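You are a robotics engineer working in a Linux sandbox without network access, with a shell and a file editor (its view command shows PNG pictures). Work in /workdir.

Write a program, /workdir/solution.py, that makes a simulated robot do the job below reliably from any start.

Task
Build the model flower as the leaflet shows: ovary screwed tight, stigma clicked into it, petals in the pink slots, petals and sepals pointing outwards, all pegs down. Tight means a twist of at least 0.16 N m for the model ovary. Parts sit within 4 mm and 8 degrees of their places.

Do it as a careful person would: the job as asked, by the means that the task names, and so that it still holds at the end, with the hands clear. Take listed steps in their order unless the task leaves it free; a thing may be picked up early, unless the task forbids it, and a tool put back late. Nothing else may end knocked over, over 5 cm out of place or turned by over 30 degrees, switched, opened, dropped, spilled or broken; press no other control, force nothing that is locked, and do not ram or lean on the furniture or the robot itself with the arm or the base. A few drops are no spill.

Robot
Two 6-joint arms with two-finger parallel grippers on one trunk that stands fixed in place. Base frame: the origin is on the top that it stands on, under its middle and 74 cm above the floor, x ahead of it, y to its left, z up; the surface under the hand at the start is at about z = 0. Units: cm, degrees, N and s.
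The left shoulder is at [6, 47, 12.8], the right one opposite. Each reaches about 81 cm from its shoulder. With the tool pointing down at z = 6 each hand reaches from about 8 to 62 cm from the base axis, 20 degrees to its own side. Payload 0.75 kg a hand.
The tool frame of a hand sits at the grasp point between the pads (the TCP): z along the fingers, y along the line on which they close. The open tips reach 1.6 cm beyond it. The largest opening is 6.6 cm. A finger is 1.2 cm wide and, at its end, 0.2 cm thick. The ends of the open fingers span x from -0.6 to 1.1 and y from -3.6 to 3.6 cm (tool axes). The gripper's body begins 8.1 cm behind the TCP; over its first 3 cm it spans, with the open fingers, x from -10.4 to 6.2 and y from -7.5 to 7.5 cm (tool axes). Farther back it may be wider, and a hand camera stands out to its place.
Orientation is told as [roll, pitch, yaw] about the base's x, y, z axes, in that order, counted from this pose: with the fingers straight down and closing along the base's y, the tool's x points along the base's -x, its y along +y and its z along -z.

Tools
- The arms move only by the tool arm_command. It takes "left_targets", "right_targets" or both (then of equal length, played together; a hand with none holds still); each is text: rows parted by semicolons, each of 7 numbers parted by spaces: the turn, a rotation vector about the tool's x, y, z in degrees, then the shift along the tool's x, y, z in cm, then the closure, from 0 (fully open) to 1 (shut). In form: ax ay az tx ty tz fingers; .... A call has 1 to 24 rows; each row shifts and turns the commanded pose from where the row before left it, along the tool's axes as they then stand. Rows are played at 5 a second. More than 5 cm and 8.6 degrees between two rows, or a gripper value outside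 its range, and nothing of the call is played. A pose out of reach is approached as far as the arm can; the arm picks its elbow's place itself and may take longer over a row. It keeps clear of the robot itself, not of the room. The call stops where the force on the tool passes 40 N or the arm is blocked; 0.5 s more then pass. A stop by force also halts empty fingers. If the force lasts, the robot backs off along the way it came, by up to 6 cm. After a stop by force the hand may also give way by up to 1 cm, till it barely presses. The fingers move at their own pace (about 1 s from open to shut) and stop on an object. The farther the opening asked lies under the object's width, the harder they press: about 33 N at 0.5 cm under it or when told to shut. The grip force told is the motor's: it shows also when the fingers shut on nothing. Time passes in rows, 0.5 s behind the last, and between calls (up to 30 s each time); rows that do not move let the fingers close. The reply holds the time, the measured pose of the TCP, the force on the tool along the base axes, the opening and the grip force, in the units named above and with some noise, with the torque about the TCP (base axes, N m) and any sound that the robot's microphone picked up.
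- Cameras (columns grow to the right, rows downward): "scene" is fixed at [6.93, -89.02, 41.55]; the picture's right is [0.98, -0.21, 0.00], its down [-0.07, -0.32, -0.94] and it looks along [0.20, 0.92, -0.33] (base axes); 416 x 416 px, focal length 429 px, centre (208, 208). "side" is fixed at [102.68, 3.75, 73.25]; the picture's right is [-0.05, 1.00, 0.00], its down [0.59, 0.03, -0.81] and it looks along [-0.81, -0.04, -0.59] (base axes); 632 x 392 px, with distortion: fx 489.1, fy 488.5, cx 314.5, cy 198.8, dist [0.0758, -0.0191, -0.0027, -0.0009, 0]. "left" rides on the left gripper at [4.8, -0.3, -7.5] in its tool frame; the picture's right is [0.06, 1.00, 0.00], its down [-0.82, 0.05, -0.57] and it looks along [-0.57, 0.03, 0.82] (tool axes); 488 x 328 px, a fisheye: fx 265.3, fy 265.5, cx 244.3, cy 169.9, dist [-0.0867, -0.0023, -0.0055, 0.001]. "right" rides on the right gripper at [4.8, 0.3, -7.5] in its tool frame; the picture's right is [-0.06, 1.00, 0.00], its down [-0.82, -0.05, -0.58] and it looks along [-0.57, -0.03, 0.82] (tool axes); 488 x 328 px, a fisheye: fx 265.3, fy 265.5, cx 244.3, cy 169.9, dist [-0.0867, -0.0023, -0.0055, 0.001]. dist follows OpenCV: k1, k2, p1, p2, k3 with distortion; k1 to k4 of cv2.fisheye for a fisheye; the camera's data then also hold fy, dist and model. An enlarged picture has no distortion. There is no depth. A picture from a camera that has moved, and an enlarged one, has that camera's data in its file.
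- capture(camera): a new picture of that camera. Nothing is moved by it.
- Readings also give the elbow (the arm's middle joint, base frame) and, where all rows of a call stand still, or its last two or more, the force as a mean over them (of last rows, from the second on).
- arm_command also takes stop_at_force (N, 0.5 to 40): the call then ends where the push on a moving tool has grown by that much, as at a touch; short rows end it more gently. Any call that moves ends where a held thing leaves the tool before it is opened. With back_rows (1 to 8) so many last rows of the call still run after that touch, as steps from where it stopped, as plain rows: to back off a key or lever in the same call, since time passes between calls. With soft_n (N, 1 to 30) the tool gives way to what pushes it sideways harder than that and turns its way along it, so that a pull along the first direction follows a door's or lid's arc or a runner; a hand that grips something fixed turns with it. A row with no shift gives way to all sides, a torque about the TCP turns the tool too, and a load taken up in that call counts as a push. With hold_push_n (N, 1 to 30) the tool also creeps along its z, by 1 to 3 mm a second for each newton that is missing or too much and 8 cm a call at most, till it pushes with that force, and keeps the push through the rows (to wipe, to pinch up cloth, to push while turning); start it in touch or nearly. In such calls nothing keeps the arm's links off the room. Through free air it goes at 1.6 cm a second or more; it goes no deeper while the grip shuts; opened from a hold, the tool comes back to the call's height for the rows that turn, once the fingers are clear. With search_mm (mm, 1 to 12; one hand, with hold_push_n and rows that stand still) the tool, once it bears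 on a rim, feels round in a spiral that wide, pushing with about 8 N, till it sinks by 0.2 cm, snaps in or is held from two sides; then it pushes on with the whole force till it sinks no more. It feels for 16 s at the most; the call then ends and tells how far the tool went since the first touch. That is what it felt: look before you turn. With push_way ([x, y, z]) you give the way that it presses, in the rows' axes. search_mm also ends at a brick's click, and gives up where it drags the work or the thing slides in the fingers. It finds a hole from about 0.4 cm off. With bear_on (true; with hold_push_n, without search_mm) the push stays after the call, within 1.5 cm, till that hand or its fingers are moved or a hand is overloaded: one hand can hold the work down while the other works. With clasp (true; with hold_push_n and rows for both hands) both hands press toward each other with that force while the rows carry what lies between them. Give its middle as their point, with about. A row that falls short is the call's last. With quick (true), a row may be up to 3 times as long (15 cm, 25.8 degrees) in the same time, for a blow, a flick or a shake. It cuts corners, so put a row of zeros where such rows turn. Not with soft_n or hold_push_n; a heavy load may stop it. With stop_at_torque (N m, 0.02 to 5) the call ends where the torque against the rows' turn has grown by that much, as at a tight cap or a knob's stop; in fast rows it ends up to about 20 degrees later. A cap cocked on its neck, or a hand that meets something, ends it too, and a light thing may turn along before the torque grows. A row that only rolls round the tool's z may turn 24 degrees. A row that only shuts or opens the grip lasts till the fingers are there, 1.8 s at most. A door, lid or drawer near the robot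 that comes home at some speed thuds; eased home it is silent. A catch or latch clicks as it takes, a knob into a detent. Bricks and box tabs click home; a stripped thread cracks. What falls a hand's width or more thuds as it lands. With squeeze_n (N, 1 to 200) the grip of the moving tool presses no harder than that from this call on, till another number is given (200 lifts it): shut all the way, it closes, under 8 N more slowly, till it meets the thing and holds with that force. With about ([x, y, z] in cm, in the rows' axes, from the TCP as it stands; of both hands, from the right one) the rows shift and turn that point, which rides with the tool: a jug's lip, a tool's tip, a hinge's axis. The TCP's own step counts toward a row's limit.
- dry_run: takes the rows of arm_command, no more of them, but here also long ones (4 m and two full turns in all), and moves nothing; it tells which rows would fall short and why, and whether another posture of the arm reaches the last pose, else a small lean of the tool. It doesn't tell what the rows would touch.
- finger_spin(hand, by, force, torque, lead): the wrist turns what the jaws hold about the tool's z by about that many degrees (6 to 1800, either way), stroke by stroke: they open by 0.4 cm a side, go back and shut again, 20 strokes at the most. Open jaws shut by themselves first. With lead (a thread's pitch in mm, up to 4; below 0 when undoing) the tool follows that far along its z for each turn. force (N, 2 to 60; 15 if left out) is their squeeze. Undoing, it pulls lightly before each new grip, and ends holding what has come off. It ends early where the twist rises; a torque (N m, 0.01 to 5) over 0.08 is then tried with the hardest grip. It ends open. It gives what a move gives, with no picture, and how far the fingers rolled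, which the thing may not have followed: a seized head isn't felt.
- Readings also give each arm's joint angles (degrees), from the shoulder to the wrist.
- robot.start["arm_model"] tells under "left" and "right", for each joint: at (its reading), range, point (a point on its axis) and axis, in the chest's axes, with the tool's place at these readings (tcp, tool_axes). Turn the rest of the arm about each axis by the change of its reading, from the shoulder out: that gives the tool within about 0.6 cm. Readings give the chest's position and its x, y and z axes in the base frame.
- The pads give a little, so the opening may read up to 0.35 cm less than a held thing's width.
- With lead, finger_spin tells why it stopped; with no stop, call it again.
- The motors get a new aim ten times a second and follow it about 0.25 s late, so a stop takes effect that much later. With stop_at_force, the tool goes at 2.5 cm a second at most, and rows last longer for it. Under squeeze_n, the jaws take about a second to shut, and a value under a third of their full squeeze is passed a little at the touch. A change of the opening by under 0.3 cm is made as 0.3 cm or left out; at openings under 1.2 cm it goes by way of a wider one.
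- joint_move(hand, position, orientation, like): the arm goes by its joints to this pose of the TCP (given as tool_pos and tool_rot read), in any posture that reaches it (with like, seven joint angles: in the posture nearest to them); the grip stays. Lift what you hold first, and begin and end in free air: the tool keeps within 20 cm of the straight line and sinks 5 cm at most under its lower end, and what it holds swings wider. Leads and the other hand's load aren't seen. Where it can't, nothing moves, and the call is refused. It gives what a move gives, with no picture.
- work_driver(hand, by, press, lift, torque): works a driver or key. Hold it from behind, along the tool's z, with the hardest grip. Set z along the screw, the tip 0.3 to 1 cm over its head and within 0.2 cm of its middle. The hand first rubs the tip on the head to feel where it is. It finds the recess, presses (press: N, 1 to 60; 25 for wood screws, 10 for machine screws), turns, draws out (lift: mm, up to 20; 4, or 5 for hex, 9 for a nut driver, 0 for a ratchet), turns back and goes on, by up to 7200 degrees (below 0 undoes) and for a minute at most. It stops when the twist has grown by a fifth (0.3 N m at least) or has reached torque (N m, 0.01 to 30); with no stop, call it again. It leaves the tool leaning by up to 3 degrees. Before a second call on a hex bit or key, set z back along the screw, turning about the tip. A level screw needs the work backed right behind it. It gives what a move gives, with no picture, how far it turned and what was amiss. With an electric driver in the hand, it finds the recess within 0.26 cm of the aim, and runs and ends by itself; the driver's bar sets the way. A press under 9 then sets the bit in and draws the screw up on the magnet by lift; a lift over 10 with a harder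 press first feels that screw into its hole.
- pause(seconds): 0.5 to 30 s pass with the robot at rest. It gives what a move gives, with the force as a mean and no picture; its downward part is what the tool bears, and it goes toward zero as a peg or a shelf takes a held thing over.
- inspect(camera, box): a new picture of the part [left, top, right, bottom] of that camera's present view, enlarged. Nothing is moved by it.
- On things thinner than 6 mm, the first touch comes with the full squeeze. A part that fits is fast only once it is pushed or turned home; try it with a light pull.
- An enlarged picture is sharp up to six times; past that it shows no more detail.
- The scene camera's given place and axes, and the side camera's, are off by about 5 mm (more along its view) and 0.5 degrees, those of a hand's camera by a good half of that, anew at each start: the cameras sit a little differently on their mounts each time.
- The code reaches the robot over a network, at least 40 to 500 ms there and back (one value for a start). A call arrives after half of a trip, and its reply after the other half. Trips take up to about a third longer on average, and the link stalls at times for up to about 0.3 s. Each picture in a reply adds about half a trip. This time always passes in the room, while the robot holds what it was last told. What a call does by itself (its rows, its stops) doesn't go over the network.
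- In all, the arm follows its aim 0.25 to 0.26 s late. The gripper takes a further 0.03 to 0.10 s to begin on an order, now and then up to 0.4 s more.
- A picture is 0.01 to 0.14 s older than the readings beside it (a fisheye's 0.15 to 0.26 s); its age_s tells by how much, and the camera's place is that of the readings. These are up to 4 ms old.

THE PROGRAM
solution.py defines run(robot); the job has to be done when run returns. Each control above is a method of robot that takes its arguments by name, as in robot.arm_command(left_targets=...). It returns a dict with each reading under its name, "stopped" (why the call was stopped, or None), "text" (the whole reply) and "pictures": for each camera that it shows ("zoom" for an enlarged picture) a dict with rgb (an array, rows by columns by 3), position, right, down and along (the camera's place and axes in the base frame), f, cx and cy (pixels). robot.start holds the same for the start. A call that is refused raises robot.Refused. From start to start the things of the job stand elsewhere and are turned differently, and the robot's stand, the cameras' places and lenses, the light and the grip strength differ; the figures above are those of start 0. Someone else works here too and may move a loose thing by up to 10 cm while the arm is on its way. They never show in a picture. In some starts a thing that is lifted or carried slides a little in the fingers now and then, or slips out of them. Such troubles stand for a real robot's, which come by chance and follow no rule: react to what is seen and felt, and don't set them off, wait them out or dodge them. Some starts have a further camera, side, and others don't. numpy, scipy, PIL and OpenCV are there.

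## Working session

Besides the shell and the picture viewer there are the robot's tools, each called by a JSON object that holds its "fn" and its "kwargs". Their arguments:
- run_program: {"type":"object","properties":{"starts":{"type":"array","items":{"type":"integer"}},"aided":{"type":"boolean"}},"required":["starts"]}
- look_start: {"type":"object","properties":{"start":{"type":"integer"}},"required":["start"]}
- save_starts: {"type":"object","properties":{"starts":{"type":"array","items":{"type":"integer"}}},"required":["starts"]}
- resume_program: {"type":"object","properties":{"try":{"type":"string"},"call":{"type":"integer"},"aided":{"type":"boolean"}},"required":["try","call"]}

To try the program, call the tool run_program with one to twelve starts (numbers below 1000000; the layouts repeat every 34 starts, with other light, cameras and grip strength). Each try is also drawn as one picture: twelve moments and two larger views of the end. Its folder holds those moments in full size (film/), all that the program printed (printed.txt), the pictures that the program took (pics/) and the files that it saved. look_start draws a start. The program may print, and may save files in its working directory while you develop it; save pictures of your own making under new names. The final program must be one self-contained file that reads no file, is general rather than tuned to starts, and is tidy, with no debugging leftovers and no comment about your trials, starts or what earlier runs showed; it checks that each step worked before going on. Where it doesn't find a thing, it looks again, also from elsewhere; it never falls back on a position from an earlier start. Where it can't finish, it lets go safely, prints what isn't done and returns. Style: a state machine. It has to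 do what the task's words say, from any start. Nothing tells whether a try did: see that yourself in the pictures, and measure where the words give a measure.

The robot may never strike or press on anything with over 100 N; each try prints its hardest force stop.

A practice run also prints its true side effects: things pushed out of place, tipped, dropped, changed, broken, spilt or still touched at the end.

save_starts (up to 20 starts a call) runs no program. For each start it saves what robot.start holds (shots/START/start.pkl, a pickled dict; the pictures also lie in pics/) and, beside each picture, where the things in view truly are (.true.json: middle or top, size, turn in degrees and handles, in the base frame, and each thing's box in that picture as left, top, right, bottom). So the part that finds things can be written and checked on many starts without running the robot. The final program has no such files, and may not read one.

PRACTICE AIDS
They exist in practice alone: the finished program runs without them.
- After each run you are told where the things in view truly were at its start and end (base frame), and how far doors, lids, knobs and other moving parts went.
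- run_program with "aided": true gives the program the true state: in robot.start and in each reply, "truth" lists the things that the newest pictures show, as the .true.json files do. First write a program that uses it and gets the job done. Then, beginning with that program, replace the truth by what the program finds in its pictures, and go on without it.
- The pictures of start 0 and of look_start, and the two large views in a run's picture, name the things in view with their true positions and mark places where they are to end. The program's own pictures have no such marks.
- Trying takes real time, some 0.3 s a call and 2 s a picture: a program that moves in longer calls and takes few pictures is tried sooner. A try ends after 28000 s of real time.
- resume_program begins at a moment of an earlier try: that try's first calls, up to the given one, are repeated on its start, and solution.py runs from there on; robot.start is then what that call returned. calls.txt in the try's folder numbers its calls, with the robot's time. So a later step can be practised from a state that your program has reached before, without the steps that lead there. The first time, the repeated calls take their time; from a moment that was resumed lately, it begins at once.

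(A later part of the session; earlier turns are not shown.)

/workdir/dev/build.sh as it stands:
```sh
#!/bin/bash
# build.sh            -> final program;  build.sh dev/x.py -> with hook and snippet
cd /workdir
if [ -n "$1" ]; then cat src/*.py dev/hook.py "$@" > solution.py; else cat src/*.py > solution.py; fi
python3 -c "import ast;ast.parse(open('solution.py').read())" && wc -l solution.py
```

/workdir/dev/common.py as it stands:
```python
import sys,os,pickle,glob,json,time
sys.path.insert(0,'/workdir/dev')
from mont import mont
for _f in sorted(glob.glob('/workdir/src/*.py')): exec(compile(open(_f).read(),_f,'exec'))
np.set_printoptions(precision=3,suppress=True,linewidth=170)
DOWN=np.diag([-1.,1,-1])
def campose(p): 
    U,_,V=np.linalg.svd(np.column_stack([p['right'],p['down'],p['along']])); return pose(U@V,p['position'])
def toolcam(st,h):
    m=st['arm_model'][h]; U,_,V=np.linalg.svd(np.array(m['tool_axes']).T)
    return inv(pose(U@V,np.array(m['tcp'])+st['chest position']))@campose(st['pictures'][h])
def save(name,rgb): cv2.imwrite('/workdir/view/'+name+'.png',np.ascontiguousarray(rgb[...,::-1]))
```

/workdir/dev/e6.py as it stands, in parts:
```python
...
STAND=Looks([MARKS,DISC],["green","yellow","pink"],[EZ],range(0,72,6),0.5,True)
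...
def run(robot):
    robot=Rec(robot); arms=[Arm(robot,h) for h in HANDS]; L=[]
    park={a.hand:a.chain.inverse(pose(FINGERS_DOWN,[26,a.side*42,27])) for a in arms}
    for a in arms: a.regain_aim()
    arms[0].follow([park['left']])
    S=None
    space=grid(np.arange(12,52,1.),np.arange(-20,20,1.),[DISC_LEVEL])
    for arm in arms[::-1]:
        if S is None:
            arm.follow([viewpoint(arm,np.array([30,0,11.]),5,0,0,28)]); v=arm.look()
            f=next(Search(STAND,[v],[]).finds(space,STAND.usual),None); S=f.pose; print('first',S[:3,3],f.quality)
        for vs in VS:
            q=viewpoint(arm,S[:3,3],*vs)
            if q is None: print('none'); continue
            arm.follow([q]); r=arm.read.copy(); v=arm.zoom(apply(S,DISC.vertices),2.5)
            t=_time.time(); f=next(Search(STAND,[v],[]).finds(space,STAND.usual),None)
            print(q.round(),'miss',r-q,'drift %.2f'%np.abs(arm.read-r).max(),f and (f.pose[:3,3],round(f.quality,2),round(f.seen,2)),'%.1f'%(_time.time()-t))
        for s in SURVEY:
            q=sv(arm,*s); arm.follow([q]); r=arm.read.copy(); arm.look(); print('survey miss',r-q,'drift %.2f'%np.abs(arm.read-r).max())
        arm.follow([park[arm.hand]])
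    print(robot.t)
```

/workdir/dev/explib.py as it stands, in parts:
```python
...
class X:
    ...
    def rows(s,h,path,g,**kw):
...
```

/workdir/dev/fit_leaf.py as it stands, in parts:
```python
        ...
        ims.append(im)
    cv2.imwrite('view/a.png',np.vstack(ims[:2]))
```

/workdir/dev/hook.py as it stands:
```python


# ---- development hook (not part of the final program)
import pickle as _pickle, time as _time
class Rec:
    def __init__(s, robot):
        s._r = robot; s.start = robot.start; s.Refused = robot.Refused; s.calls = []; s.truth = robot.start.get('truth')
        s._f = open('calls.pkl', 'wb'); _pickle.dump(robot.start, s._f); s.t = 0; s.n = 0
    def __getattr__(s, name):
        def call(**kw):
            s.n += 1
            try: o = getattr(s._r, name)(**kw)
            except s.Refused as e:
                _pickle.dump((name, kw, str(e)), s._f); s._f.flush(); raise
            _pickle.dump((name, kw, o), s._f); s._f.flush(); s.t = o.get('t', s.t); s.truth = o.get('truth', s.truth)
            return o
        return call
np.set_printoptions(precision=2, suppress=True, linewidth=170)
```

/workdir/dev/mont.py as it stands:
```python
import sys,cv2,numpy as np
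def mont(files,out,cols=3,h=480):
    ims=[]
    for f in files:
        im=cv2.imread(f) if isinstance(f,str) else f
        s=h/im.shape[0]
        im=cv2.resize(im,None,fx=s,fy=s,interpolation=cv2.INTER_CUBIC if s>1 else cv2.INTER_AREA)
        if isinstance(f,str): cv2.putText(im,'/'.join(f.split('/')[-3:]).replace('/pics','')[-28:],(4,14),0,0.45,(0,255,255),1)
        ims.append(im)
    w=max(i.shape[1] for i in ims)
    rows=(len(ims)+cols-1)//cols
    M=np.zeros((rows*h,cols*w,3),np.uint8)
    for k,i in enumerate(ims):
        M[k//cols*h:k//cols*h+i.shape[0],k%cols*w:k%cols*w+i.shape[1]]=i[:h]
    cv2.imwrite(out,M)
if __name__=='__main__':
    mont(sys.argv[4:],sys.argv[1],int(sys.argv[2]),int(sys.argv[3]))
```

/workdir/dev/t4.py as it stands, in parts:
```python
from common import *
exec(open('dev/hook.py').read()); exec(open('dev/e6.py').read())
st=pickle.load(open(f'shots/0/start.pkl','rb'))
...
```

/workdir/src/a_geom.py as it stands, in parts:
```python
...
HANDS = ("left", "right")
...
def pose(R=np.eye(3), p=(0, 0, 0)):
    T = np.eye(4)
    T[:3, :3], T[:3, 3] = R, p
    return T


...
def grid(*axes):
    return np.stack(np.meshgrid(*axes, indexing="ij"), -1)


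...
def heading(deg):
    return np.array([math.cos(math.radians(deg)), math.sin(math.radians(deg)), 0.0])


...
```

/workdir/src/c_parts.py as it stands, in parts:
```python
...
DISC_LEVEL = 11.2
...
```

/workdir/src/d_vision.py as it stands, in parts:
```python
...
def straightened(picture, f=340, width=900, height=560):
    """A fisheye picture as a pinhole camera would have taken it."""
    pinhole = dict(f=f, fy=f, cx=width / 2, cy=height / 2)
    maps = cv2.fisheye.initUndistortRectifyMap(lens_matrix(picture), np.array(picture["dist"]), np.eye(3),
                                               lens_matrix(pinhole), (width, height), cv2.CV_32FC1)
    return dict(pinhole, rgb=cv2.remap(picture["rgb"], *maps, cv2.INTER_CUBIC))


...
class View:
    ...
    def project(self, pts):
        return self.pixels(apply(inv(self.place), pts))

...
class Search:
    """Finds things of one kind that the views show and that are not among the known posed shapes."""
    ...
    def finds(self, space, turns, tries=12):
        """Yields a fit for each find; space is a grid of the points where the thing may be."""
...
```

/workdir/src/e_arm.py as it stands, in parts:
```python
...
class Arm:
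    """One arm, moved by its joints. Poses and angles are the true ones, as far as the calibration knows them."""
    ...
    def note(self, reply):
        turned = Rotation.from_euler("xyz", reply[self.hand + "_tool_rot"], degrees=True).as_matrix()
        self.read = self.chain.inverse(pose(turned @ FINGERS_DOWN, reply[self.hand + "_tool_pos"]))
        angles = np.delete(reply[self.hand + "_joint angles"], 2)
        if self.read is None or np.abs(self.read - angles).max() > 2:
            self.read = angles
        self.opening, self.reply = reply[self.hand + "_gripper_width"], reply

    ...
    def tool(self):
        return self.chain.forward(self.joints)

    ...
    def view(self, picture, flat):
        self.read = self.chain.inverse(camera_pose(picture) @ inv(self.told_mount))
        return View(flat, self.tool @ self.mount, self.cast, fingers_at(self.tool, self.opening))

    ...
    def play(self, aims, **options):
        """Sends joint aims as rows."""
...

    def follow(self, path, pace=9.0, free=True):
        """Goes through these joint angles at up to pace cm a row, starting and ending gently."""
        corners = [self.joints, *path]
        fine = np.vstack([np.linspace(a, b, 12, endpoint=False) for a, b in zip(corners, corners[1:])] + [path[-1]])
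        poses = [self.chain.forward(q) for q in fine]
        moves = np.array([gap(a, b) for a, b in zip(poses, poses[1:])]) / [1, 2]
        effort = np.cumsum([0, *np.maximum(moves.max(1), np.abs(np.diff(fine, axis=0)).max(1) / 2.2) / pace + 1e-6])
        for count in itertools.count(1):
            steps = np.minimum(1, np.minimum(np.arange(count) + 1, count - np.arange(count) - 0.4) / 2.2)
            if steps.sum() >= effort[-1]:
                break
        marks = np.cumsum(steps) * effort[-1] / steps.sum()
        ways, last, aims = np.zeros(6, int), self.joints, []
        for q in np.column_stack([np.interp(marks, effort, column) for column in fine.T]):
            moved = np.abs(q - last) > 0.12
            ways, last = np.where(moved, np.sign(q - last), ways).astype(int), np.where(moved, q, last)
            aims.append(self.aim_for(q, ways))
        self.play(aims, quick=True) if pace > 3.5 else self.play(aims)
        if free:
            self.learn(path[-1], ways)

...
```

```bash
cd /workdir; cat >> dev/common.py <<'E'
def calls(run):
    f=open(f'/workdir/runs/{run}/calls.pkl','rb'); st=pickle.load(f); L=[]
    while True:
        try: L.append(pickle.load(f))
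        except EOFError: return st,L
class Still:
    def __init__(s,st): s.start=st
E
cat > dev/t5.py <<'E'
from common import *
np.set_printoptions(precision=2,floatmode='fixed',sign=' ')
st,L=calls(sys.argv[1]); A={h:Arm(Still(st),h) for h in HANDS}
for n,kw,o in L:
    if n=='arm_command':
        h=[k for k in kw if 'targets' in k][0][:-8]; A[h].note(o); rows=kw[h+'_targets'].split(';'); last=np.array(rows[-1].split(),float); t=o['t']
    elif n in('capture','inspect'):
        h=kw['camera']; a=A[h]; p=list(o['pictures'].values())[0]; r=a.read; T=a.tool; a.view(p,p); print(n,len(rows),t,'last %.1f %.1f'%(np.linalg.norm(last[3:6]),np.linalg.norm(last[:3])),a.read-r,a.tool[:3,3]-T[:3,3],p['age_s'])
print(p['right'].tolist(),o['text'][:400])
E
python3 dev/t5.py 011_start2; ls -la --time-style=full-iso runs/011_start2 | head -12
```

```text
capture 6 5.5 last 0.8 4.0 [ 0.18  0.07 -0.23  0.02  0.24  0.12] [-0.15  0.04  0.06] 0.174
inspect 2 7.1 last 1.2 1.4 [ 0.20  0.16 -0.24 -0.01  0.18  0.20] [-0.14  0.09 -0.02] 0.186
inspect 6 9.5 last 0.3 4.8 [ 0.23 -0.14  0.52  0.03 -0.01 -0.11] [-0.22 -0.03 -0.16] 0.182
inspect 6 11.9 last 0.8 3.3 [ 0.04 -0.50  0.69  0.10 -0.10 -0.07] [-0.22 -0.20 -0.06] 0.184
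inspect 8 14.7 last 0.1 4.8 [ 0.13 -0.20  0.08  0.03  0.15  0.20] [-0.18 -0.02  0.10] 0.171
inspect 8 17.6 last 0.2 4.3 [-0.02 -0.03  0.00  0.00 -0.00  0.09] [ 0.01 -0.02  0.03] 0.175
inspect 7 20.1 last 0.6 3.0 [ 0.02 -0.27  0.27 -0.23  0.06  0.05] [ 0.03 -0.16  0.08] 0.181
capture 7 22.8 last 1.0 4.3 [ 0.01 -0.00  0.03  0.03  0.02  0.01] [-0.02 -0.01 -0.01] 0.174
capture 4 24.6 last 0.0 4.6 [ 0.15  0.13 -0.13  0.05  0.08 -0.01] [-0.07  0.07  0.01] 0.198
capture 7 27.0 last 1.5 2.2 [ 0.15 -0.13  0.15 -0.05  0.02  0.04] [-0.09  0.03 -0.00] 0.177
capture 4 28.9 last 1.0 4.6 [ 0.21 -0.48  0.43 -0.13  0.21  0.03] [-0.28 -0.04 -0.04] 0.197
capture 7 31.4 last 2.0 2.9 [ 0.13 -0.54  0.75 -0.09 -0.09  0.13] [-0.21 -0.15  0.06] 0.173
inspect 7 36.9 last 2.1 2.8 [-0.14 -0.43  0.69 -0.08 -0.35 -0.20] [ 0.09  0.15  0.02] 0.227
inspect 6 39.3 last 0.2 4.7 [-0.44 -0.47  0.59 -0.02 -0.55 -0.34] [ 0.32  0.20  0.08] 0.246
inspect 7 41.8 last 0.6 2.9 [-0.54  0.28 -0.21  0.70 -0.13 -0.92] [ 0.31 -0.03  0.03] 0.235
inspect 8 44.7 last 0.1 4.8 [-0.33 -0.07  0.27  0.18 -0.11 -0.33] [ 0.12  0.15 -0.07] 0.229
inspect 8 47.6 last 0.3 4.4 [ 0.02  0.19 -0.53  0.07  0.28  0.27] [-0.00 -0.04  0.11] 0.22
inspect 7 50.0 last 0.7 3.1 [-0.25  0.33 -0.41  0.15 -0.09 -0.27] [ 0.17 -0.17  0.00] 0.236
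capture 7 52.9 last 0.9 4.4 [-0.04 -0.02 -0.04  0.14  0.18 -0.04] [-0.05  0.03  0.05] 0.229
capture 4 54.7 last 0.0 4.6 [-0.06 -0.19  0.08 -0.01  0.07 -0.19] [-0.01  0.09  0.06] 0.246
capture 7 57.3 last 1.5 2.2 [-0.48  0.06 -0.20 -0.09  0.01 -0.66] [ 0.14  0.23  0.07] 0.229
capture 4 59.2 last 1.0 4.7 [-0.76  0.27 -0.26  0.13 -0.35 -0.77] [ 0.25  0.20  0.03] 0.226
capture 7 61.6 last 2.0 2.9 [-0.45  0.45 -0.81  0.21  0.16 -0.42] [ 0.37  0.03  0.05] 0.229
[0.0562, -0.9982, 0.0238] t: 65.1
left_tool_pos: [25.84, 41.93, 27.17]
left_tool_rot: [-0.1, 0.0, 0.0]
left_wrist_force: [2.2, -1.3, 1.7]
left_torque: [0.03, -0.04, -0.04]
left_gripper_width: 6.59
left_finger_force: 0.0
left_joint angles: [14.2, -28.6, 0.0, 108.7, 0.1, 99.8, 14.2]
left_elbow: [-2.8, 49.19, 42.0]
right_tool_pos: [25.75, -42.15, 26.98]
right_tool_rot: [0.2, 0.0, -0.3]
right_wrist_force: [-0.1, -0.7, -0.1]
ri
total 17092
drwxr-xr-x  4 agent agent     4096 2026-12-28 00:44:31.643026116 +0000 .
drwxr-xr-x 15 agent agent     4096 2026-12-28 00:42:08.815020092 +0000 ..
-rw-r--r--  1 agent agent 16269190 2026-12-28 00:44:21.313426921 +0000 calls.pkl
-rw-r--r--  1 agent agent     1010 1970-01-01 00:00:00.000000000 +0000 calls.txt
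drwxr-xr-x  2 agent agent     4096 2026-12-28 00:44:31.635026116 +0000 film
-rw-r--r--  1 agent agent  1160690 1970-01-01 00:00:00.000000000 +0000 film.png
drwxr-xr-x  2 agent agent     4096 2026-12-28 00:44:16.099263902 +0000 pics
-rw-r--r--  1 agent agent     2538 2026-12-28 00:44:21.313426921 +0000 printed.txt
-rw-r--r--  1 agent agent    41360 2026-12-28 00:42:08.640576486 +0000 solution.py
```

```bash
cd /workdir; python3 - <<'E'
s=open('src/e_arm.py').read()
s=s.replace('''        self.play(aims, quick=True) if pace > 3.5 else self.play(aims)
''','''        self.play(aims + aims[-1:] * settle, **(dict(quick=True) if pace > 3.5 else {}))
''').replace("def follow(self, path, pace=9.0, free=True):","def follow(self, path, pace=9.0, free=True, settle=2):")
open('src/e_arm.py','w').write(s)
s=open('dev/e6.py').read()
s=s.replace("print(q.round(),'miss',r-q,'drift %.2f'%np.abs(arm.read-r).max(),f and (f.pose[:3,3],round(f.quality,2),round(f.seen,2)),'%.1f'%(_time.time()-t))","L.append(np.abs(arm.read-r).max()); f or print('NOT FOUND')")
s=s.replace("print('survey miss',r-q,'drift %.2f'%np.abs(arm.read-r).max())","L.append(np.abs(arm.read-r).max())").replace("print(robot.t)","print(robot.t,np.mean(L),np.max(L))").replace("; print('first',S[:3,3],f.quality)","")
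open('dev/e6.py','w').write(s)
E
dev/build.sh dev/e6.py
```

```text
866 solution.py
```

{"fn": "run_program", "kwargs": {"starts": [0,1,3,10,16,19,21,24,28,33], "aided": true}}

```text
start 0: the program ran to its end; ended at 68 s after 51 calls; force stops 0; side effects: none; picture: runs/012_start0/film.png
truly, at the start (base frame, cm): flower model stand middle [39.6, -4.7, 6.3], turned -78.0 degrees; model petal middle [23.1, 39.8, 1.4], turned 166.0 degrees; model sepal middle [26.1, -21.5, 2.0], turned -90.0 degrees; model stamen middle [41.5, -21.5, 4.8], turned -90.0 degrees; model petal middle [26.9, 26.7, 2.8], turned -85.0 degrees; model sepal middle [26.1, -26.5, 2.0], turned -90.0 degrees; model stamen middle [41.5, -26.5, 4.8], turned -90.0 degrees; model petal middle [27.6, 18.1, 2.8], turned -85.0 degrees; model sepal middle [23.1, -31.8, 1.9], turned -87.0 degrees; model stamen middle [41.5, -31.5, 4.8], turned -90.0 degrees; model petal middle [35.6, 39.2, 1.4], turned 146.0 degrees; model sepal middle [26.1, -36.5, 2.0], turned -90.0 degrees; model stamen middle [41.5, -36.5, 4.8], turned -90.0 degrees; model petal middle [37.8, 27.7, 2.8], turned -85.0 degrees; model sepal middle [26.1, -41.5, 2.0], turned -90.0 degrees; model stamen middle [41.5, -41.5, 4.8], turned -90.0 degrees
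truly, at the end (base frame, cm): flower model stand middle [39.6, -4.7, 6.3], turned -78.0 degrees; model petal middle [23.1, 39.8, 1.4], turned 166.0 degrees; model sepal middle [26.1, -21.5, 2.0], turned -90.0 degrees; model stamen middle [41.5, -21.5, 4.8], turned -90.0 degrees; model petal middle [26.9, 26.7, 2.8], turned -85.0 degrees; model sepal middle [26.1, -26.5, 2.0], turned -90.0 degrees; model stamen middle [41.5, -26.5, 4.8], turned -90.0 degrees; model petal middle [27.6, 18.1, 2.8], turned -85.0 degrees; model sepal middle [23.1, -31.8, 1.9], turned -87.0 degrees; model stamen middle [41.5, -31.5, 4.8], turned -90.0 degrees; model petal middle [35.6, 39.2, 1.4], turned 146.0 degrees; model sepal middle [26.1, -36.5, 2.0], turned -90.0 degrees; model stamen middle [41.5, -36.5, 4.8], turned -90.0 degrees; model petal middle [37.8, 27.7, 2.8], turned -85.0 degrees; model sepal middle [26.1, -41.5, 2.0], turned -90.0 degrees; model stamen middle [41.5, -41.5, 4.8], turned -90.0 degrees
NOT FOUND
NOT FOUND
67.9 0.371109375961659 1.2459856283368396

start 1: the program ran to its end; ended at 71 s after 51 calls; force stops 0; side effects: none; picture: runs/012_start1/film.png
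truly, at the start (base frame, cm): flower model stand middle [34.4, 0.9, 6.3], turned -15.0 degrees; model petal middle [26.2, 39.5, 1.4], turned -174.0 degrees; model sepal middle [30.8, -19.5, 2.0], turned -179.0 degrees; model stamen middle [41.5, -21.5, 4.8], turned -90.0 degrees; model petal middle [27.1, 29.5, 2.8], turned -91.0 degrees; model sepal middle [42.2, -47.6, 1.5], turned -5.0 degrees; model stamen middle [41.5, -26.5, 4.8], turned -90.0 degrees; model petal middle [26.9, 20.9, 2.8], turned -91.0 degrees; model sepal middle [8.2, -30.2, 0.9], turned 92.0 degrees; model stamen middle [41.5, -31.5, 4.8], turned -90.0 degrees; model petal middle [38.4, 37.8, 2.8], turned -91.0 degrees; model sepal middle [15.9, -36.9, 0.9], turned 102.0 degrees; model stamen middle [41.5, -36.5, 4.8], turned -90.0 degrees; model petal middle [38.1, 29.2, 2.8], turned -91.0 degrees; model sepal middle [22.0, -44.8, 1.9], turned -136.0 degrees; model stamen middle [41.5, -41.5, 4.8], turned -90.0 degrees
truly, at the end (base frame, cm): flower model stand middle [34.4, 0.9, 6.3], turned -15.0 degrees; model petal middle [26.2, 39.5, 1.4], turned -174.0 degrees; model sepal middle [30.8, -19.5, 2.0], turned -179.0 degrees; model stamen middle [41.5, -21.5, 4.8], turned -90.0 degrees; model petal middle [27.1, 29.5, 2.8], turned -91.0 degrees; model sepal middle [42.2, -47.6, 1.5], turned -5.0 degrees; model stamen middle [41.5, -26.5, 4.8], turned -90.0 degrees; model petal middle [26.9, 20.9, 2.8], turned -91.0 degrees; model sepal middle [8.2, -30.2, 0.9], turned 92.0 degrees; model stamen middle [41.5, -31.5, 4.8], turned -90.0 degrees; model petal middle [38.4, 37.8, 2.8], turned -91.0 degrees; model sepal middle [15.9, -36.9, 0.9], turned 102.0 degrees; model stamen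 middle [41.5, -36.5, 4.8], turned -90.0 degrees; model petal middle [38.1, 29.2, 2.8], turned -91.0 degrees; model sepal middle [22.0, -44.8, 1.9], turned -136.0 degrees; model stamen middle [41.5, -41.5, 4.8], turned -90.0 degrees
71.0 0.32139601978890725 0.8897080272138567

start 3: the program ran to its end; ended at 75 s after 51 calls; force stops 0; side effects: none; picture: runs/012_start3/film.png
truly, at the start (base frame, cm): flower model stand middle [30.3, 5.7, 6.3], turned -121.0 degrees; model petal middle [24.1, 43.0, 2.8], turned -100.0 degrees; model sepal middle [28.6, -14.0, 2.0], turned -138.0 degrees; model stamen middle [36.5, -16.5, 4.8], turned -90.0 degrees; model petal middle [22.7, 34.5, 2.8], turned -100.0 degrees; model sepal middle [21.1, -21.5, 2.0], turned -90.0 degrees; model stamen middle [36.5, -21.5, 4.8], turned -90.0 degrees; model petal middle [21.2, 26.0, 2.8], turned -100.0 degrees; model sepal middle [4.8, -23.5, 0.9], turned 65.0 degrees; model stamen middle [36.5, -26.5, 4.8], turned -90.0 degrees; model petal middle [39.4, 43.2, 1.4], turned 169.0 degrees; model sepal middle [11.6, -30.7, 0.9], turned 0.0 degrees; model stamen middle [36.5, -31.5, 4.8], turned -90.0 degrees; model petal middle [33.5, 32.7, 2.8], turned -100.0 degrees; model sepal middle [36.1, -41.6, 1.5], turned 6.0 degrees; model stamen middle [36.5, -36.5, 4.8], turned -90.0 degrees
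truly, at the end (base frame, cm): flower model stand middle [30.3, 5.7, 6.3], turned -121.0 degrees; model petal middle [24.1, 43.0, 2.8], turned -100.0 degrees; model sepal middle [28.6, -14.0, 2.0], turned -138.0 degrees; model stamen middle [36.5, -16.5, 4.8], turned -90.0 degrees; model petal middle [22.7, 34.5, 2.8], turned -100.0 degrees; model sepal middle [21.1, -21.5, 2.0], turned -90.0 degrees; model stamen middle [36.5, -21.5, 4.8], turned -90.0 degrees; model petal middle [21.2, 26.0, 2.8], turned -100.0 degrees; model sepal middle [4.8, -23.5, 0.9], turned 65.0 degrees; model stamen middle [36.5, -26.5, 4.8], turned -90.0 degrees; model petal middle [39.4, 43.2, 1.4], turned 169.0 degrees; model sepal middle [11.6, -30.7, 0.9], turned 0.0 degrees; model stamen middle [36.5, -31.5, 4.8], turned -90.0 degrees; model petal middle [33.5, 32.7, 2.8], turned -100.0 degrees; model sepal middle [36.1, -41.6, 1.5], turned 6.0 degrees; model stamen middle [36.5, -36.5, 4.8], turned -90.0 degrees
NOT FOUND
74.9 0.3922097855477169 1.0700902069410674

start 10: the program ran to its end; ended at 68 s after 51 calls; force stops 0; side effects: none; picture: runs/012_start10/film.png
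truly, at the start (base frame, cm): flower model stand middle [27.4, 0.6, 6.3], turned -65.0 degrees; model petal middle [29.9, 36.0, 2.8], turned -95.0 degrees; model sepal middle [29.9, -21.1, 2.0], turned -96.0 degrees; model stamen middle [45.2, -22.7, 4.8], turned -96.0 degrees; model petal middle [29.2, 27.4, 2.8], turned -95.0 degrees; model sepal middle [29.4, -26.1, 2.0], turned -96.0 degrees; model stamen middle [44.7, -27.6, 4.8], turned -96.0 degrees; model petal middle [28.5, 18.9, 2.8], turned -95.0 degrees; model sepal middle [18.6, -32.3, 0.9], turned -165.0 degrees; model stamen middle [44.2, -32.6, 4.8], turned -96.0 degrees; model petal middle [45.3, 38.9, 1.4], turned -172.0 degrees; model sepal middle [28.3, -36.0, 2.0], turned -96.0 degrees; model stamen middle [43.7, -37.6, 4.8], turned -96.0 degrees; model petal middle [40.2, 26.5, 2.8], turned -95.0 degrees; model sepal middle [27.8, -41.0, 2.0], turned -96.0 degrees; model stamen middle [43.2, -42.6, 4.8], turned -96.0 degrees
truly, at the end (base frame, cm): flower model stand middle [27.4, 0.6, 6.3], turned -65.0 degrees; model petal middle [29.9, 36.0, 2.8], turned -95.0 degrees; model sepal middle [29.9, -21.1, 2.0], turned -96.0 degrees; model stamen middle [45.2, -22.7, 4.8], turned -96.0 degrees; model petal middle [29.2, 27.4, 2.8], turned -95.0 degrees; model sepal middle [29.4, -26.1, 2.0], turned -96.0 degrees; model stamen middle [44.7, -27.6, 4.8], turned -96.0 degrees; model petal middle [28.5, 18.9, 2.8], turned -95.0 degrees; model sepal middle [18.6, -32.3, 0.9], turned -165.0 degrees; model stamen middle [44.2, -32.6, 4.8], turned -96.0 degrees; model petal middle [45.3, 38.9, 1.4], turned -172.0 degrees; model sepal middle [28.3, -36.0, 2.0], turned -96.0 degrees; model stamen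 middle [43.7, -37.6, 4.8], turned -96.0 degrees; model petal middle [40.2, 26.5, 2.8], turned -95.0 degrees; model sepal middle [27.8, -41.0, 2.0], turned -96.0 degrees; model stamen middle [43.2, -42.6, 4.8], turned -96.0 degrees
68.3 0.3126580357997686 0.6986427922598537

start 16: the program ran to its end; ended at 73 s after 51 calls; force stops 0; side effects: none; picture: runs/012_start16/film.png
truly, at the start (base frame, cm): flower model stand middle [28.2, 6.7, 6.3], turned 126.0 degrees; model petal middle [23.6, 42.9, 2.8], turned -88.0 degrees; model sepal middle [17.7, -13.8, 1.9], turned -96.0 degrees; model stamen middle [36.5, -16.5, 4.8], turned -90.0 degrees; model petal middle [23.8, 34.3, 2.8], turned -88.0 degrees; model sepal middle [21.1, -21.5, 2.0], turned -90.0 degrees; model stamen middle [36.5, -21.5, 4.8], turned -90.0 degrees; model petal middle [24.1, 25.7, 2.8], turned -88.0 degrees; model sepal middle [10.0, -22.6, 0.9], turned -58.0 degrees; model stamen middle [36.5, -26.5, 4.8], turned -90.0 degrees; model petal middle [34.6, 43.2, 2.8], turned -88.0 degrees; model sepal middle [21.1, -31.5, 2.0], turned -90.0 degrees; model stamen middle [36.5, -31.5, 4.8], turned -90.0 degrees; model petal middle [34.8, 34.6, 2.8], turned -88.0 degrees; model sepal middle [21.1, -36.5, 2.0], turned -90.0 degrees; model stamen middle [36.5, -36.5, 4.8], turned -90.0 degrees
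truly, at the end (base frame, cm): flower model stand middle [28.2, 6.7, 6.3], turned 126.0 degrees; model petal middle [23.6, 42.9, 2.8], turned -88.0 degrees; model sepal middle [17.7, -13.8, 1.9], turned -96.0 degrees; model stamen middle [36.5, -16.5, 4.8], turned -90.0 degrees; model petal middle [23.8, 34.3, 2.8], turned -88.0 degrees; model sepal middle [21.1, -21.5, 2.0], turned -90.0 degrees; model stamen middle [36.5, -21.5, 4.8], turned -90.0 degrees; model petal middle [24.1, 25.7, 2.8], turned -88.0 degrees; model sepal middle [10.0, -22.6, 0.9], turned -58.0 degrees; model stamen middle [36.5, -26.5, 4.8], turned -90.0 degrees; model petal middle [34.6, 43.2, 2.8], turned -88.0 degrees; model sepal middle [21.1, -31.5, 2.0], turned -90.0 degrees; model stamen middle [36.5, -31.5, 4.8], turned -90.0 degrees; model petal middle [34.8, 34.6, 2.8], turned -88.0 degrees; model sepal middle [21.1, -36.5, 2.0], turned -90.0 degrees; model stamen middle [36.5, -36.5, 4.8], turned -90.0 degrees
NOT FOUND
NOT FOUND
72.5 0.3827876893020829 0.8108631863332931

start 19: the program crashed; ended at 7 s after 5 calls; force stops 0; side effects: none; picture: runs/012_start19/film.png
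truly, at the start (base frame, cm): flower model stand middle [33.0, 0.8, 6.3], turned -150.0 degrees; model petal middle [24.4, 43.3, 2.8], turned -93.0 degrees; model sepal middle [22.8, -14.2, 2.0], turned 149.0 degrees; model stamen middle [36.5, -16.5, 4.8], turned -90.0 degrees; model petal middle [20.4, 35.0, 1.4], turned -90.0 degrees; model sepal middle [21.1, -21.5, 2.0], turned -90.0 degrees; model stamen middle [36.5, -21.5, 4.8], turned -90.0 degrees; model petal middle [23.4, 26.1, 2.8], turned -93.0 degrees; model sepal middle [8.7, -34.8, 0.9], turned 88.0 degrees; model stamen middle [36.5, -26.5, 4.8], turned -90.0 degrees; model petal middle [38.9, 43.8, 1.4], turned 74.0 degrees; model sepal middle [16.4, -27.2, 1.8], turned -88.0 degrees; model stamen middle [36.5, -31.5, 4.8], turned -90.0 degrees; model petal middle [34.9, 34.0, 2.8], turned -93.0 degrees; model sepal middle [21.1, -36.5, 2.0], turned -90.0 degrees; model stamen middle [36.5, -36.5, 4.8], turned -90.0 degrees
truly, at the end (base frame, cm): flower model stand middle [33.0, 0.8, 6.3], turned -150.0 degrees; model petal middle [24.4, 43.3, 2.8], turned -93.0 degrees; model sepal middle [22.8, -14.2, 2.0], turned 149.0 degrees; model stamen middle [36.5, -16.5, 4.8], turned -90.0 degrees; model petal middle [20.4, 35.0, 1.4], turned -90.0 degrees; model sepal middle [21.1, -21.5, 2.0], turned -90.0 degrees; model stamen middle [36.5, -21.5, 4.8], turned -90.0 degrees; model petal middle [23.4, 26.1, 2.8], turned -93.0 degrees; model sepal middle [8.7, -34.8, 0.9], turned 88.0 degrees; model stamen middle [36.5, -26.5, 4.8], turned -90.0 degrees; model petal middle [38.9, 43.8, 1.4], turned 74.0 degrees; model sepal middle [16.4, -27.2, 1.8], turned -88.0 degrees; model stamen middle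 [36.5, -31.5, 4.8], turned -90.0 degrees; model petal middle [34.9, 34.0, 2.8], turned -93.0 degrees; model sepal middle [21.1, -36.5, 2.0], turned -90.0 degrees; model stamen middle [36.5, -36.5, 4.8], turned -90.0 degrees
Traceback (most recent call last):
  File "solution.py", line 856, in run
    f=next(Search(STAND,[v],[]).finds(space,STAND.usual),None); S=f.pose
                                                                  ^^^^^^
AttributeError: 'NoneType' object has no attribute 'pose'

start 21: the program ran to its end; ended at 76 s after 51 calls; force stops 0; side effects: none; picture: runs/012_start21/film.png
truly, at the start (base frame, cm): flower model stand middle [23.5, -0.5, 6.3], turned 100.0 degrees; model petal middle [24.8, 40.5, 1.4], turned -179.0 degrees; model sepal middle [34.5, -19.5, 2.0], turned -159.0 degrees; model stamen middle [41.5, -21.5, 4.8], turned -90.0 degrees; model petal middle [24.7, 29.4, 2.8], turned -93.0 degrees; model sepal middle [25.6, -18.7, 1.9], turned 158.0 degrees; model stamen middle [41.5, -26.5, 4.8], turned -90.0 degrees; model petal middle [24.2, 20.8, 2.8], turned -93.0 degrees; model sepal middle [26.1, -31.5, 2.0], turned -90.0 degrees; model stamen middle [41.5, -31.5, 4.8], turned -90.0 degrees; model petal middle [36.2, 37.4, 2.8], turned -93.0 degrees; model sepal middle [15.2, -32.0, 0.9], turned -70.0 degrees; model stamen middle [41.5, -36.5, 4.8], turned -90.0 degrees; model petal middle [35.7, 28.8, 2.8], turned -93.0 degrees; model sepal middle [22.8, -44.0, 2.0], turned 34.0 degrees; model stamen middle [41.5, -41.5, 4.8], turned -90.0 degrees
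truly, at the end (base frame, cm): flower model stand middle [23.5, -0.5, 6.3], turned 100.0 degrees; model petal middle [24.8, 40.5, 1.4], turned -179.0 degrees; model sepal middle [34.5, -19.5, 2.0], turned -159.0 degrees; model stamen middle [41.5, -21.5, 4.8], turned -90.0 degrees; model petal middle [24.7, 29.4, 2.8], turned -93.0 degrees; model sepal middle [25.6, -18.7, 1.9], turned 158.0 degrees; model stamen middle [41.5, -26.5, 4.8], turned -90.0 degrees; model petal middle [24.2, 20.8, 2.8], turned -93.0 degrees; model sepal middle [26.1, -31.5, 2.0], turned -90.0 degrees; model stamen middle [41.5, -31.5, 4.8], turned -90.0 degrees; model petal middle [36.2, 37.4, 2.8], turned -93.0 degrees; model sepal middle [15.2, -32.0, 0.9], turned -70.0 degrees; model stamen middle [41.5, -36.5, 4.8], turned -90.0 degrees; model petal middle [35.7, 28.8, 2.8], turned -93.0 degrees; model sepal middle [22.8, -44.0, 2.0], turned 34.0 degrees; model stamen middle [41.5, -41.5, 4.8], turned -90.0 degrees
75.5 0.3011200604065954 0.7273581222624728

start 24: the program ran to its end; ended at 75 s after 51 calls; force stops 0; side effects: none; picture: runs/012_start24/film.png
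truly, at the start (base frame, cm): flower model stand middle [26.9, 1.5, 6.3], turned 127.0 degrees; model petal middle [19.9, 42.0, 0.5], turned 149.0 degrees; model sepal middle [26.1, -21.5, 2.0], turned -90.0 degrees; model stamen middle [41.5, -21.5, 4.8], turned -90.0 degrees; model petal middle [28.7, 29.7, 2.8], turned -87.0 degrees; model sepal middle [26.1, -26.5, 2.0], turned -90.0 degrees; model stamen middle [41.5, -26.5, 4.8], turned -90.0 degrees; model petal middle [29.2, 21.1, 2.8], turned -87.0 degrees; model sepal middle [26.1, -31.5, 2.0], turned -90.0 degrees; model stamen middle [41.5, -31.5, 4.8], turned -90.0 degrees; model petal middle [39.2, 38.9, 2.8], turned -87.0 degrees; model sepal middle [26.1, -36.5, 2.0], turned -90.0 degrees; model stamen middle [41.5, -36.5, 4.8], turned -90.0 degrees; model petal middle [39.7, 30.3, 2.8], turned -87.0 degrees; model sepal middle [26.1, -41.5, 2.0], turned -90.0 degrees; model stamen middle [41.5, -41.5, 4.8], turned -90.0 degrees
truly, at the end (base frame, cm): flower model stand middle [26.9, 1.5, 6.3], turned 127.0 degrees; model petal middle [19.9, 42.0, 0.5], turned 149.0 degrees; model sepal middle [26.1, -21.5, 2.0], turned -90.0 degrees; model stamen middle [41.5, -21.5, 4.8], turned -90.0 degrees; model petal middle [28.7, 29.7, 2.8], turned -87.0 degrees; model sepal middle [26.1, -26.5, 2.0], turned -90.0 degrees; model stamen middle [41.5, -26.5, 4.8], turned -90.0 degrees; model petal middle [29.2, 21.1, 2.8], turned -87.0 degrees; model sepal middle [26.1, -31.5, 2.0], turned -90.0 degrees; model stamen middle [41.5, -31.5, 4.8], turned -90.0 degrees; model petal middle [39.2, 38.9, 2.8], turned -87.0 degrees; model sepal middle [26.1, -36.5, 2.0], turned -90.0 degrees; model stamen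 middle [41.5, -36.5, 4.8], turned -90.0 degrees; model petal middle [39.7, 30.3, 2.8], turned -87.0 degrees; model sepal middle [26.1, -41.5, 2.0], turned -90.0 degrees; model stamen middle [41.5, -41.5, 4.8], turned -90.0 degrees
75.0 0.2920379370589737 0.6145672448343049

start 28: the program ran to its end; ended at 70 s after 51 calls; force stops 0; side effects: none; picture: runs/012_start28/film.png
truly, at the start (base frame, cm): flower model stand middle [30.3, 0.2, 6.3], turned 104.0 degrees; model petal middle [23.3, 37.6, 2.8], turned -89.0 degrees; model sepal middle [32.5, -14.4, 1.2], turned -90.0 degrees; model stamen middle [43.8, -22.8, 4.8], turned -97.0 degrees; model petal middle [23.5, 29.0, 2.8], turned -89.0 degrees; model sepal middle [25.5, -17.9, 1.9], turned -73.0 degrees; model stamen middle [43.2, -27.8, 4.8], turned -97.0 degrees; model petal middle [23.8, 20.4, 2.8], turned -89.0 degrees; model sepal middle [27.3, -31.0, 2.0], turned -97.0 degrees; model stamen middle [42.6, -32.8, 4.8], turned -97.0 degrees; model petal middle [38.7, 40.8, 1.4], turned -157.0 degrees; model sepal middle [12.4, -26.7, 0.9], turned 47.0 degrees; model stamen middle [42.1, -37.7, 4.8], turned -97.0 degrees; model petal middle [39.8, 25.7, 1.4], turned 116.0 degrees; model sepal middle [35.2, -43.7, 1.9], turned 1.0 degrees; model stamen middle [41.5, -42.7, 4.8], turned -97.0 degrees
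truly, at the end (base frame, cm): flower model stand middle [30.3, 0.2, 6.3], turned 104.0 degrees; model petal middle [23.3, 37.6, 2.8], turned -89.0 degrees; model sepal middle [32.5, -14.4, 1.2], turned -90.0 degrees; model stamen middle [43.8, -22.8, 4.8], turned -97.0 degrees; model petal middle [23.5, 29.0, 2.8], turned -89.0 degrees; model sepal middle [25.5, -17.9, 1.9], turned -73.0 degrees; model stamen middle [43.2, -27.8, 4.8], turned -97.0 degrees; model petal middle [23.8, 20.4, 2.8], turned -89.0 degrees; model sepal middle [27.3, -31.0, 2.0], turned -97.0 degrees; model stamen middle [42.6, -32.8, 4.8], turned -97.0 degrees; model petal middle [38.7, 40.8, 1.4], turned -157.0 degrees; model sepal middle [12.4, -26.7, 0.9], turned 47.0 degrees; model stamen middle [42.1, -37.7, 4.8], turned -97.0 degrees; model petal middle [39.8, 25.7, 1.4], turned 116.0 degrees; model sepal middle [35.2, -43.7, 1.9], turned 1.0 degrees; model stamen middle [41.5, -42.7, 4.8], turned -97.0 degrees
70.1 0.26713313633421154 0.6561719021071752

start 33: the program ran to its end; ended at 89 s after 51 calls; force stops 0; side effects: none; picture: runs/012_start33/film.png
truly, at the start (base frame, cm): flower model stand middle [33.8, 6.9, 6.3], turned -47.0 degrees; model petal middle [23.9, 48.2, 0.5], turned 81.0 degrees; model sepal middle [26.3, -13.6, 2.0], turned -88.0 degrees; model stamen middle [41.7, -13.2, 4.8], turned -88.0 degrees; model petal middle [27.4, 33.5, 2.8], turned -90.0 degrees; model sepal middle [26.4, -18.6, 2.0], turned -88.0 degrees; model stamen middle [41.8, -18.2, 4.8], turned -88.0 degrees; model petal middle [27.4, 24.9, 2.8], turned -90.0 degrees; model sepal middle [26.6, -23.6, 2.0], turned -88.0 degrees; model stamen middle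 [42.0, -23.2, 4.8], turned -88.0 degrees; model petal middle [38.4, 42.1, 2.8], turned -90.0 degrees; model sepal middle [15.8, -23.8, 0.9], turned -170.0 degrees; model stamen middle [42.1, -28.2, 4.8], turned -88.0 degrees; model petal middle [38.4, 33.5, 2.8], turned -90.0 degrees; model sepal middle [27.3, -35.6, 2.0], turned -5.0 degrees; model stamen middle [42.3, -33.2, 4.8], turned -88.0 degrees
truly, at the end (base frame, cm): flower model stand middle [33.8, 6.9, 6.3], turned -47.0 degrees; model petal middle [23.9, 48.2, 0.5], turned 81.0 degrees; model sepal middle [26.3, -13.6, 2.0], turned -88.0 degrees; model stamen middle [41.7, -13.2, 4.8], turned -88.0 degrees; model petal middle [27.4, 33.5, 2.8], turned -90.0 degrees; model sepal middle [26.4, -18.6, 2.0], turned -88.0 degrees; model stamen middle [41.8, -18.2, 4.8], turned -88.0 degrees; model petal middle [27.4, 24.9, 2.8], turned -90.0 degrees; model sepal middle [26.6, -23.6, 2.0], turned -88.0 degrees; model stamen middle [42.0, -23.2, 4.8], turned -88.0 degrees; model petal middle [38.4, 42.1, 2.8], turned -90.0 degrees; model sepal middle [15.8, -23.8, 0.9], turned -170.0 degrees; model stamen middle [42.1, -28.2, 4.8], turned -88.0 degrees; model petal middle [38.4, 33.5, 2.8], turned -90.0 degrees; model sepal middle [27.3, -35.6, 2.0], turned -5.0 degrees; model stamen middle [42.3, -33.2, 4.8], turned -88.0 degrees
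NOT FOUND
NOT FOUND
89.3 0.48259376492213657 1.2168918882386919
```

```bash
cd /workdir; python3 dev/t5.py 012_start33 | head -23; cat > dev/t6.py <<'E'
from common import *
exec(open('dev/hook.py').read()); exec(open('dev/e6.py').read())
space=grid(np.arange(12,52,1.),np.arange(-20,20,1.),[DISC_LEVEL]); ims=[]
for run in ('012_start19','012_start0','012_start3','012_start16','012_start33'):
    st,L=calls(run); A={h:Arm(Still(st),h) for h in HANDS}; k=0
    for n,kw,o in L:
        if n=='inspect' or (n=='capture' and k==0):
            k+=1; a=A[kw['camera']]; p=list(o['pictures'].values())[0]; v=a.view(p,p if n=='inspect' else straightened(p))
            S=Search(STAND,[v],[]); f=next(S.finds(space,STAND.usual),None)
            if f is None:
                im=np.clip(v.image,0,255).astype(np.uint8)[...,::-1].copy(); cv2.putText(im,run+kw['camera']+str(a.cast),(4,16),0,.5,(0,255,255)); 
                t=[t for t in st['truth'] if 'stand' in t['name']][0]
                for q in v.project(np.array([[*t['centre'][:2],11.2]])+7*np.array([heading(x) for x in range(0,360,10)])): cv2.circle(im,tuple(q.astype(int).tolist()),2,(0,0,255),-1)
                ims.append(im)
mont(ims,'view/a.png',4,300)
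E
python3 dev/t6.py
```

```text
capture 8 7.0 last 0.0 0.0 [-0.13  0.23 -0.40  0.03  0.17 -0.14] [ 0.12  0.02  0.01] 0.182
inspect 5 9.7 last 0.0 0.0 [-0.13  0.09 -0.13  0.01  0.05 -0.17] [ 0.11 -0.02 -0.01] 0.168
inspect 9 13.5 last 0.0 0.0 [-0.11  0.67 -1.22  0.07  0.48 -0.27] [ 0.13  0.19  0.05] 0.184
inspect 8 17.1 last 0.0 0.0 [ 0.14  0.36 -0.60 -0.13  0.16  0.20] [ 0.03  0.21  0.06] 0.181
inspect 10 20.9 last 0.0 0.0 [-0.04  0.36 -0.49 -0.03  0.13  0.01] [ 0.14  0.08 -0.05] 0.188
inspect 10 24.7 last 0.0 0.0 [ 0.05 -0.32  0.71  0.02 -0.40 -0.12] [-0.06  0.02 -0.05] 0.182
inspect 8 28.1 last 0.0 0.0 [ 0.13  0.27 -0.26 -0.08  0.09  0.16] [-0.07  0.13 -0.08] 0.181
capture 9 31.9 last 0.0 0.0 [-0.00 -0.11  0.09  0.03 -0.01  0.05] [-0.03 -0.04  0.01] 0.158
capture 6 34.7 last 0.0 0.0 [-0.13  0.02 -0.05 -0.05  0.02 -0.17] [ 0.08 -0.02  0.02] 0.167
capture 9 38.0 last 0.0 0.0 [-0.00  0.29 -0.30  0.04  0.06  0.01] [ 0.12  0.07 -0.00] 0.166
capture 6 40.8 last 0.0 0.0 [ 0.28  0.38 -0.25 -0.02 -0.07  0.28] [ 0.16  0.15 -0.01] 0.188
capture 9 44.1 last 0.0 0.0 [ 0.10  0.69 -1.11 -0.01  0.46 -0.01] [ 0.07  0.25  0.00] 0.177
inspect 8 51.0 last 0.0 0.0 [ 0.08  0.38 -0.56  0.01  0.19  0.12] [ 0.02 -0.15 -0.01] 0.223
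inspect 8 54.4 last 0.0 0.0 [ 0.17  0.59 -0.89  0.02  0.38  0.01] [-0.05 -0.29  0.02] 0.236
inspect 9 58.0 last 0.0 0.0 [ 0.71  0.06 -0.16 -0.48 -0.13  0.92] [-0.23 -0.29  0.04] 0.236
inspect 10 61.8 last 0.0 0.0 [ 0.34  0.30 -0.45 -0.08 -0.04  0.39] [ 0.01 -0.27  0.04] 0.236
inspect 10 65.6 last 0.0 0.0 [ 0.10 -0.08  0.16 -0.06 -0.07  0.03] [-0.07 -0.02 -0.03] 0.237
inspect 9 69.0 last 0.0 0.0 [ 0.20 -0.00  0.14 -0.08 -0.07  0.28] [-0.13 -0.03 -0.07] 0.22
capture 9 72.7 last 0.0 0.0 [ 0.11 -0.01  0.02 -0.03 -0.03  0.15] [-0.04 -0.02 -0.01] 0.233
capture 6 75.5 last 0.0 0.0 [ 0.04  0.15 -0.12  0.03 -0.11 -0.01] [ 0.01 -0.11 -0.02] 0.241
capture 9 78.8 last 0.0 0.0 [ 0.33  0.16 -0.10  0.04  0.01  0.35] [ 0.01 -0.20 -0.04] 0.241
capture 6 81.6 last 0.0 0.0 [ 0.72  0.05  0.05 -0.02  0.09  0.70] [-0.05 -0.27 -0.05] 0.229
capture 9 84.9 last 0.0 0.0 [ 0.37  0.29 -0.46  0.01  0.27  0.29] [-0.20 -0.28 -0.01] 0.229
```

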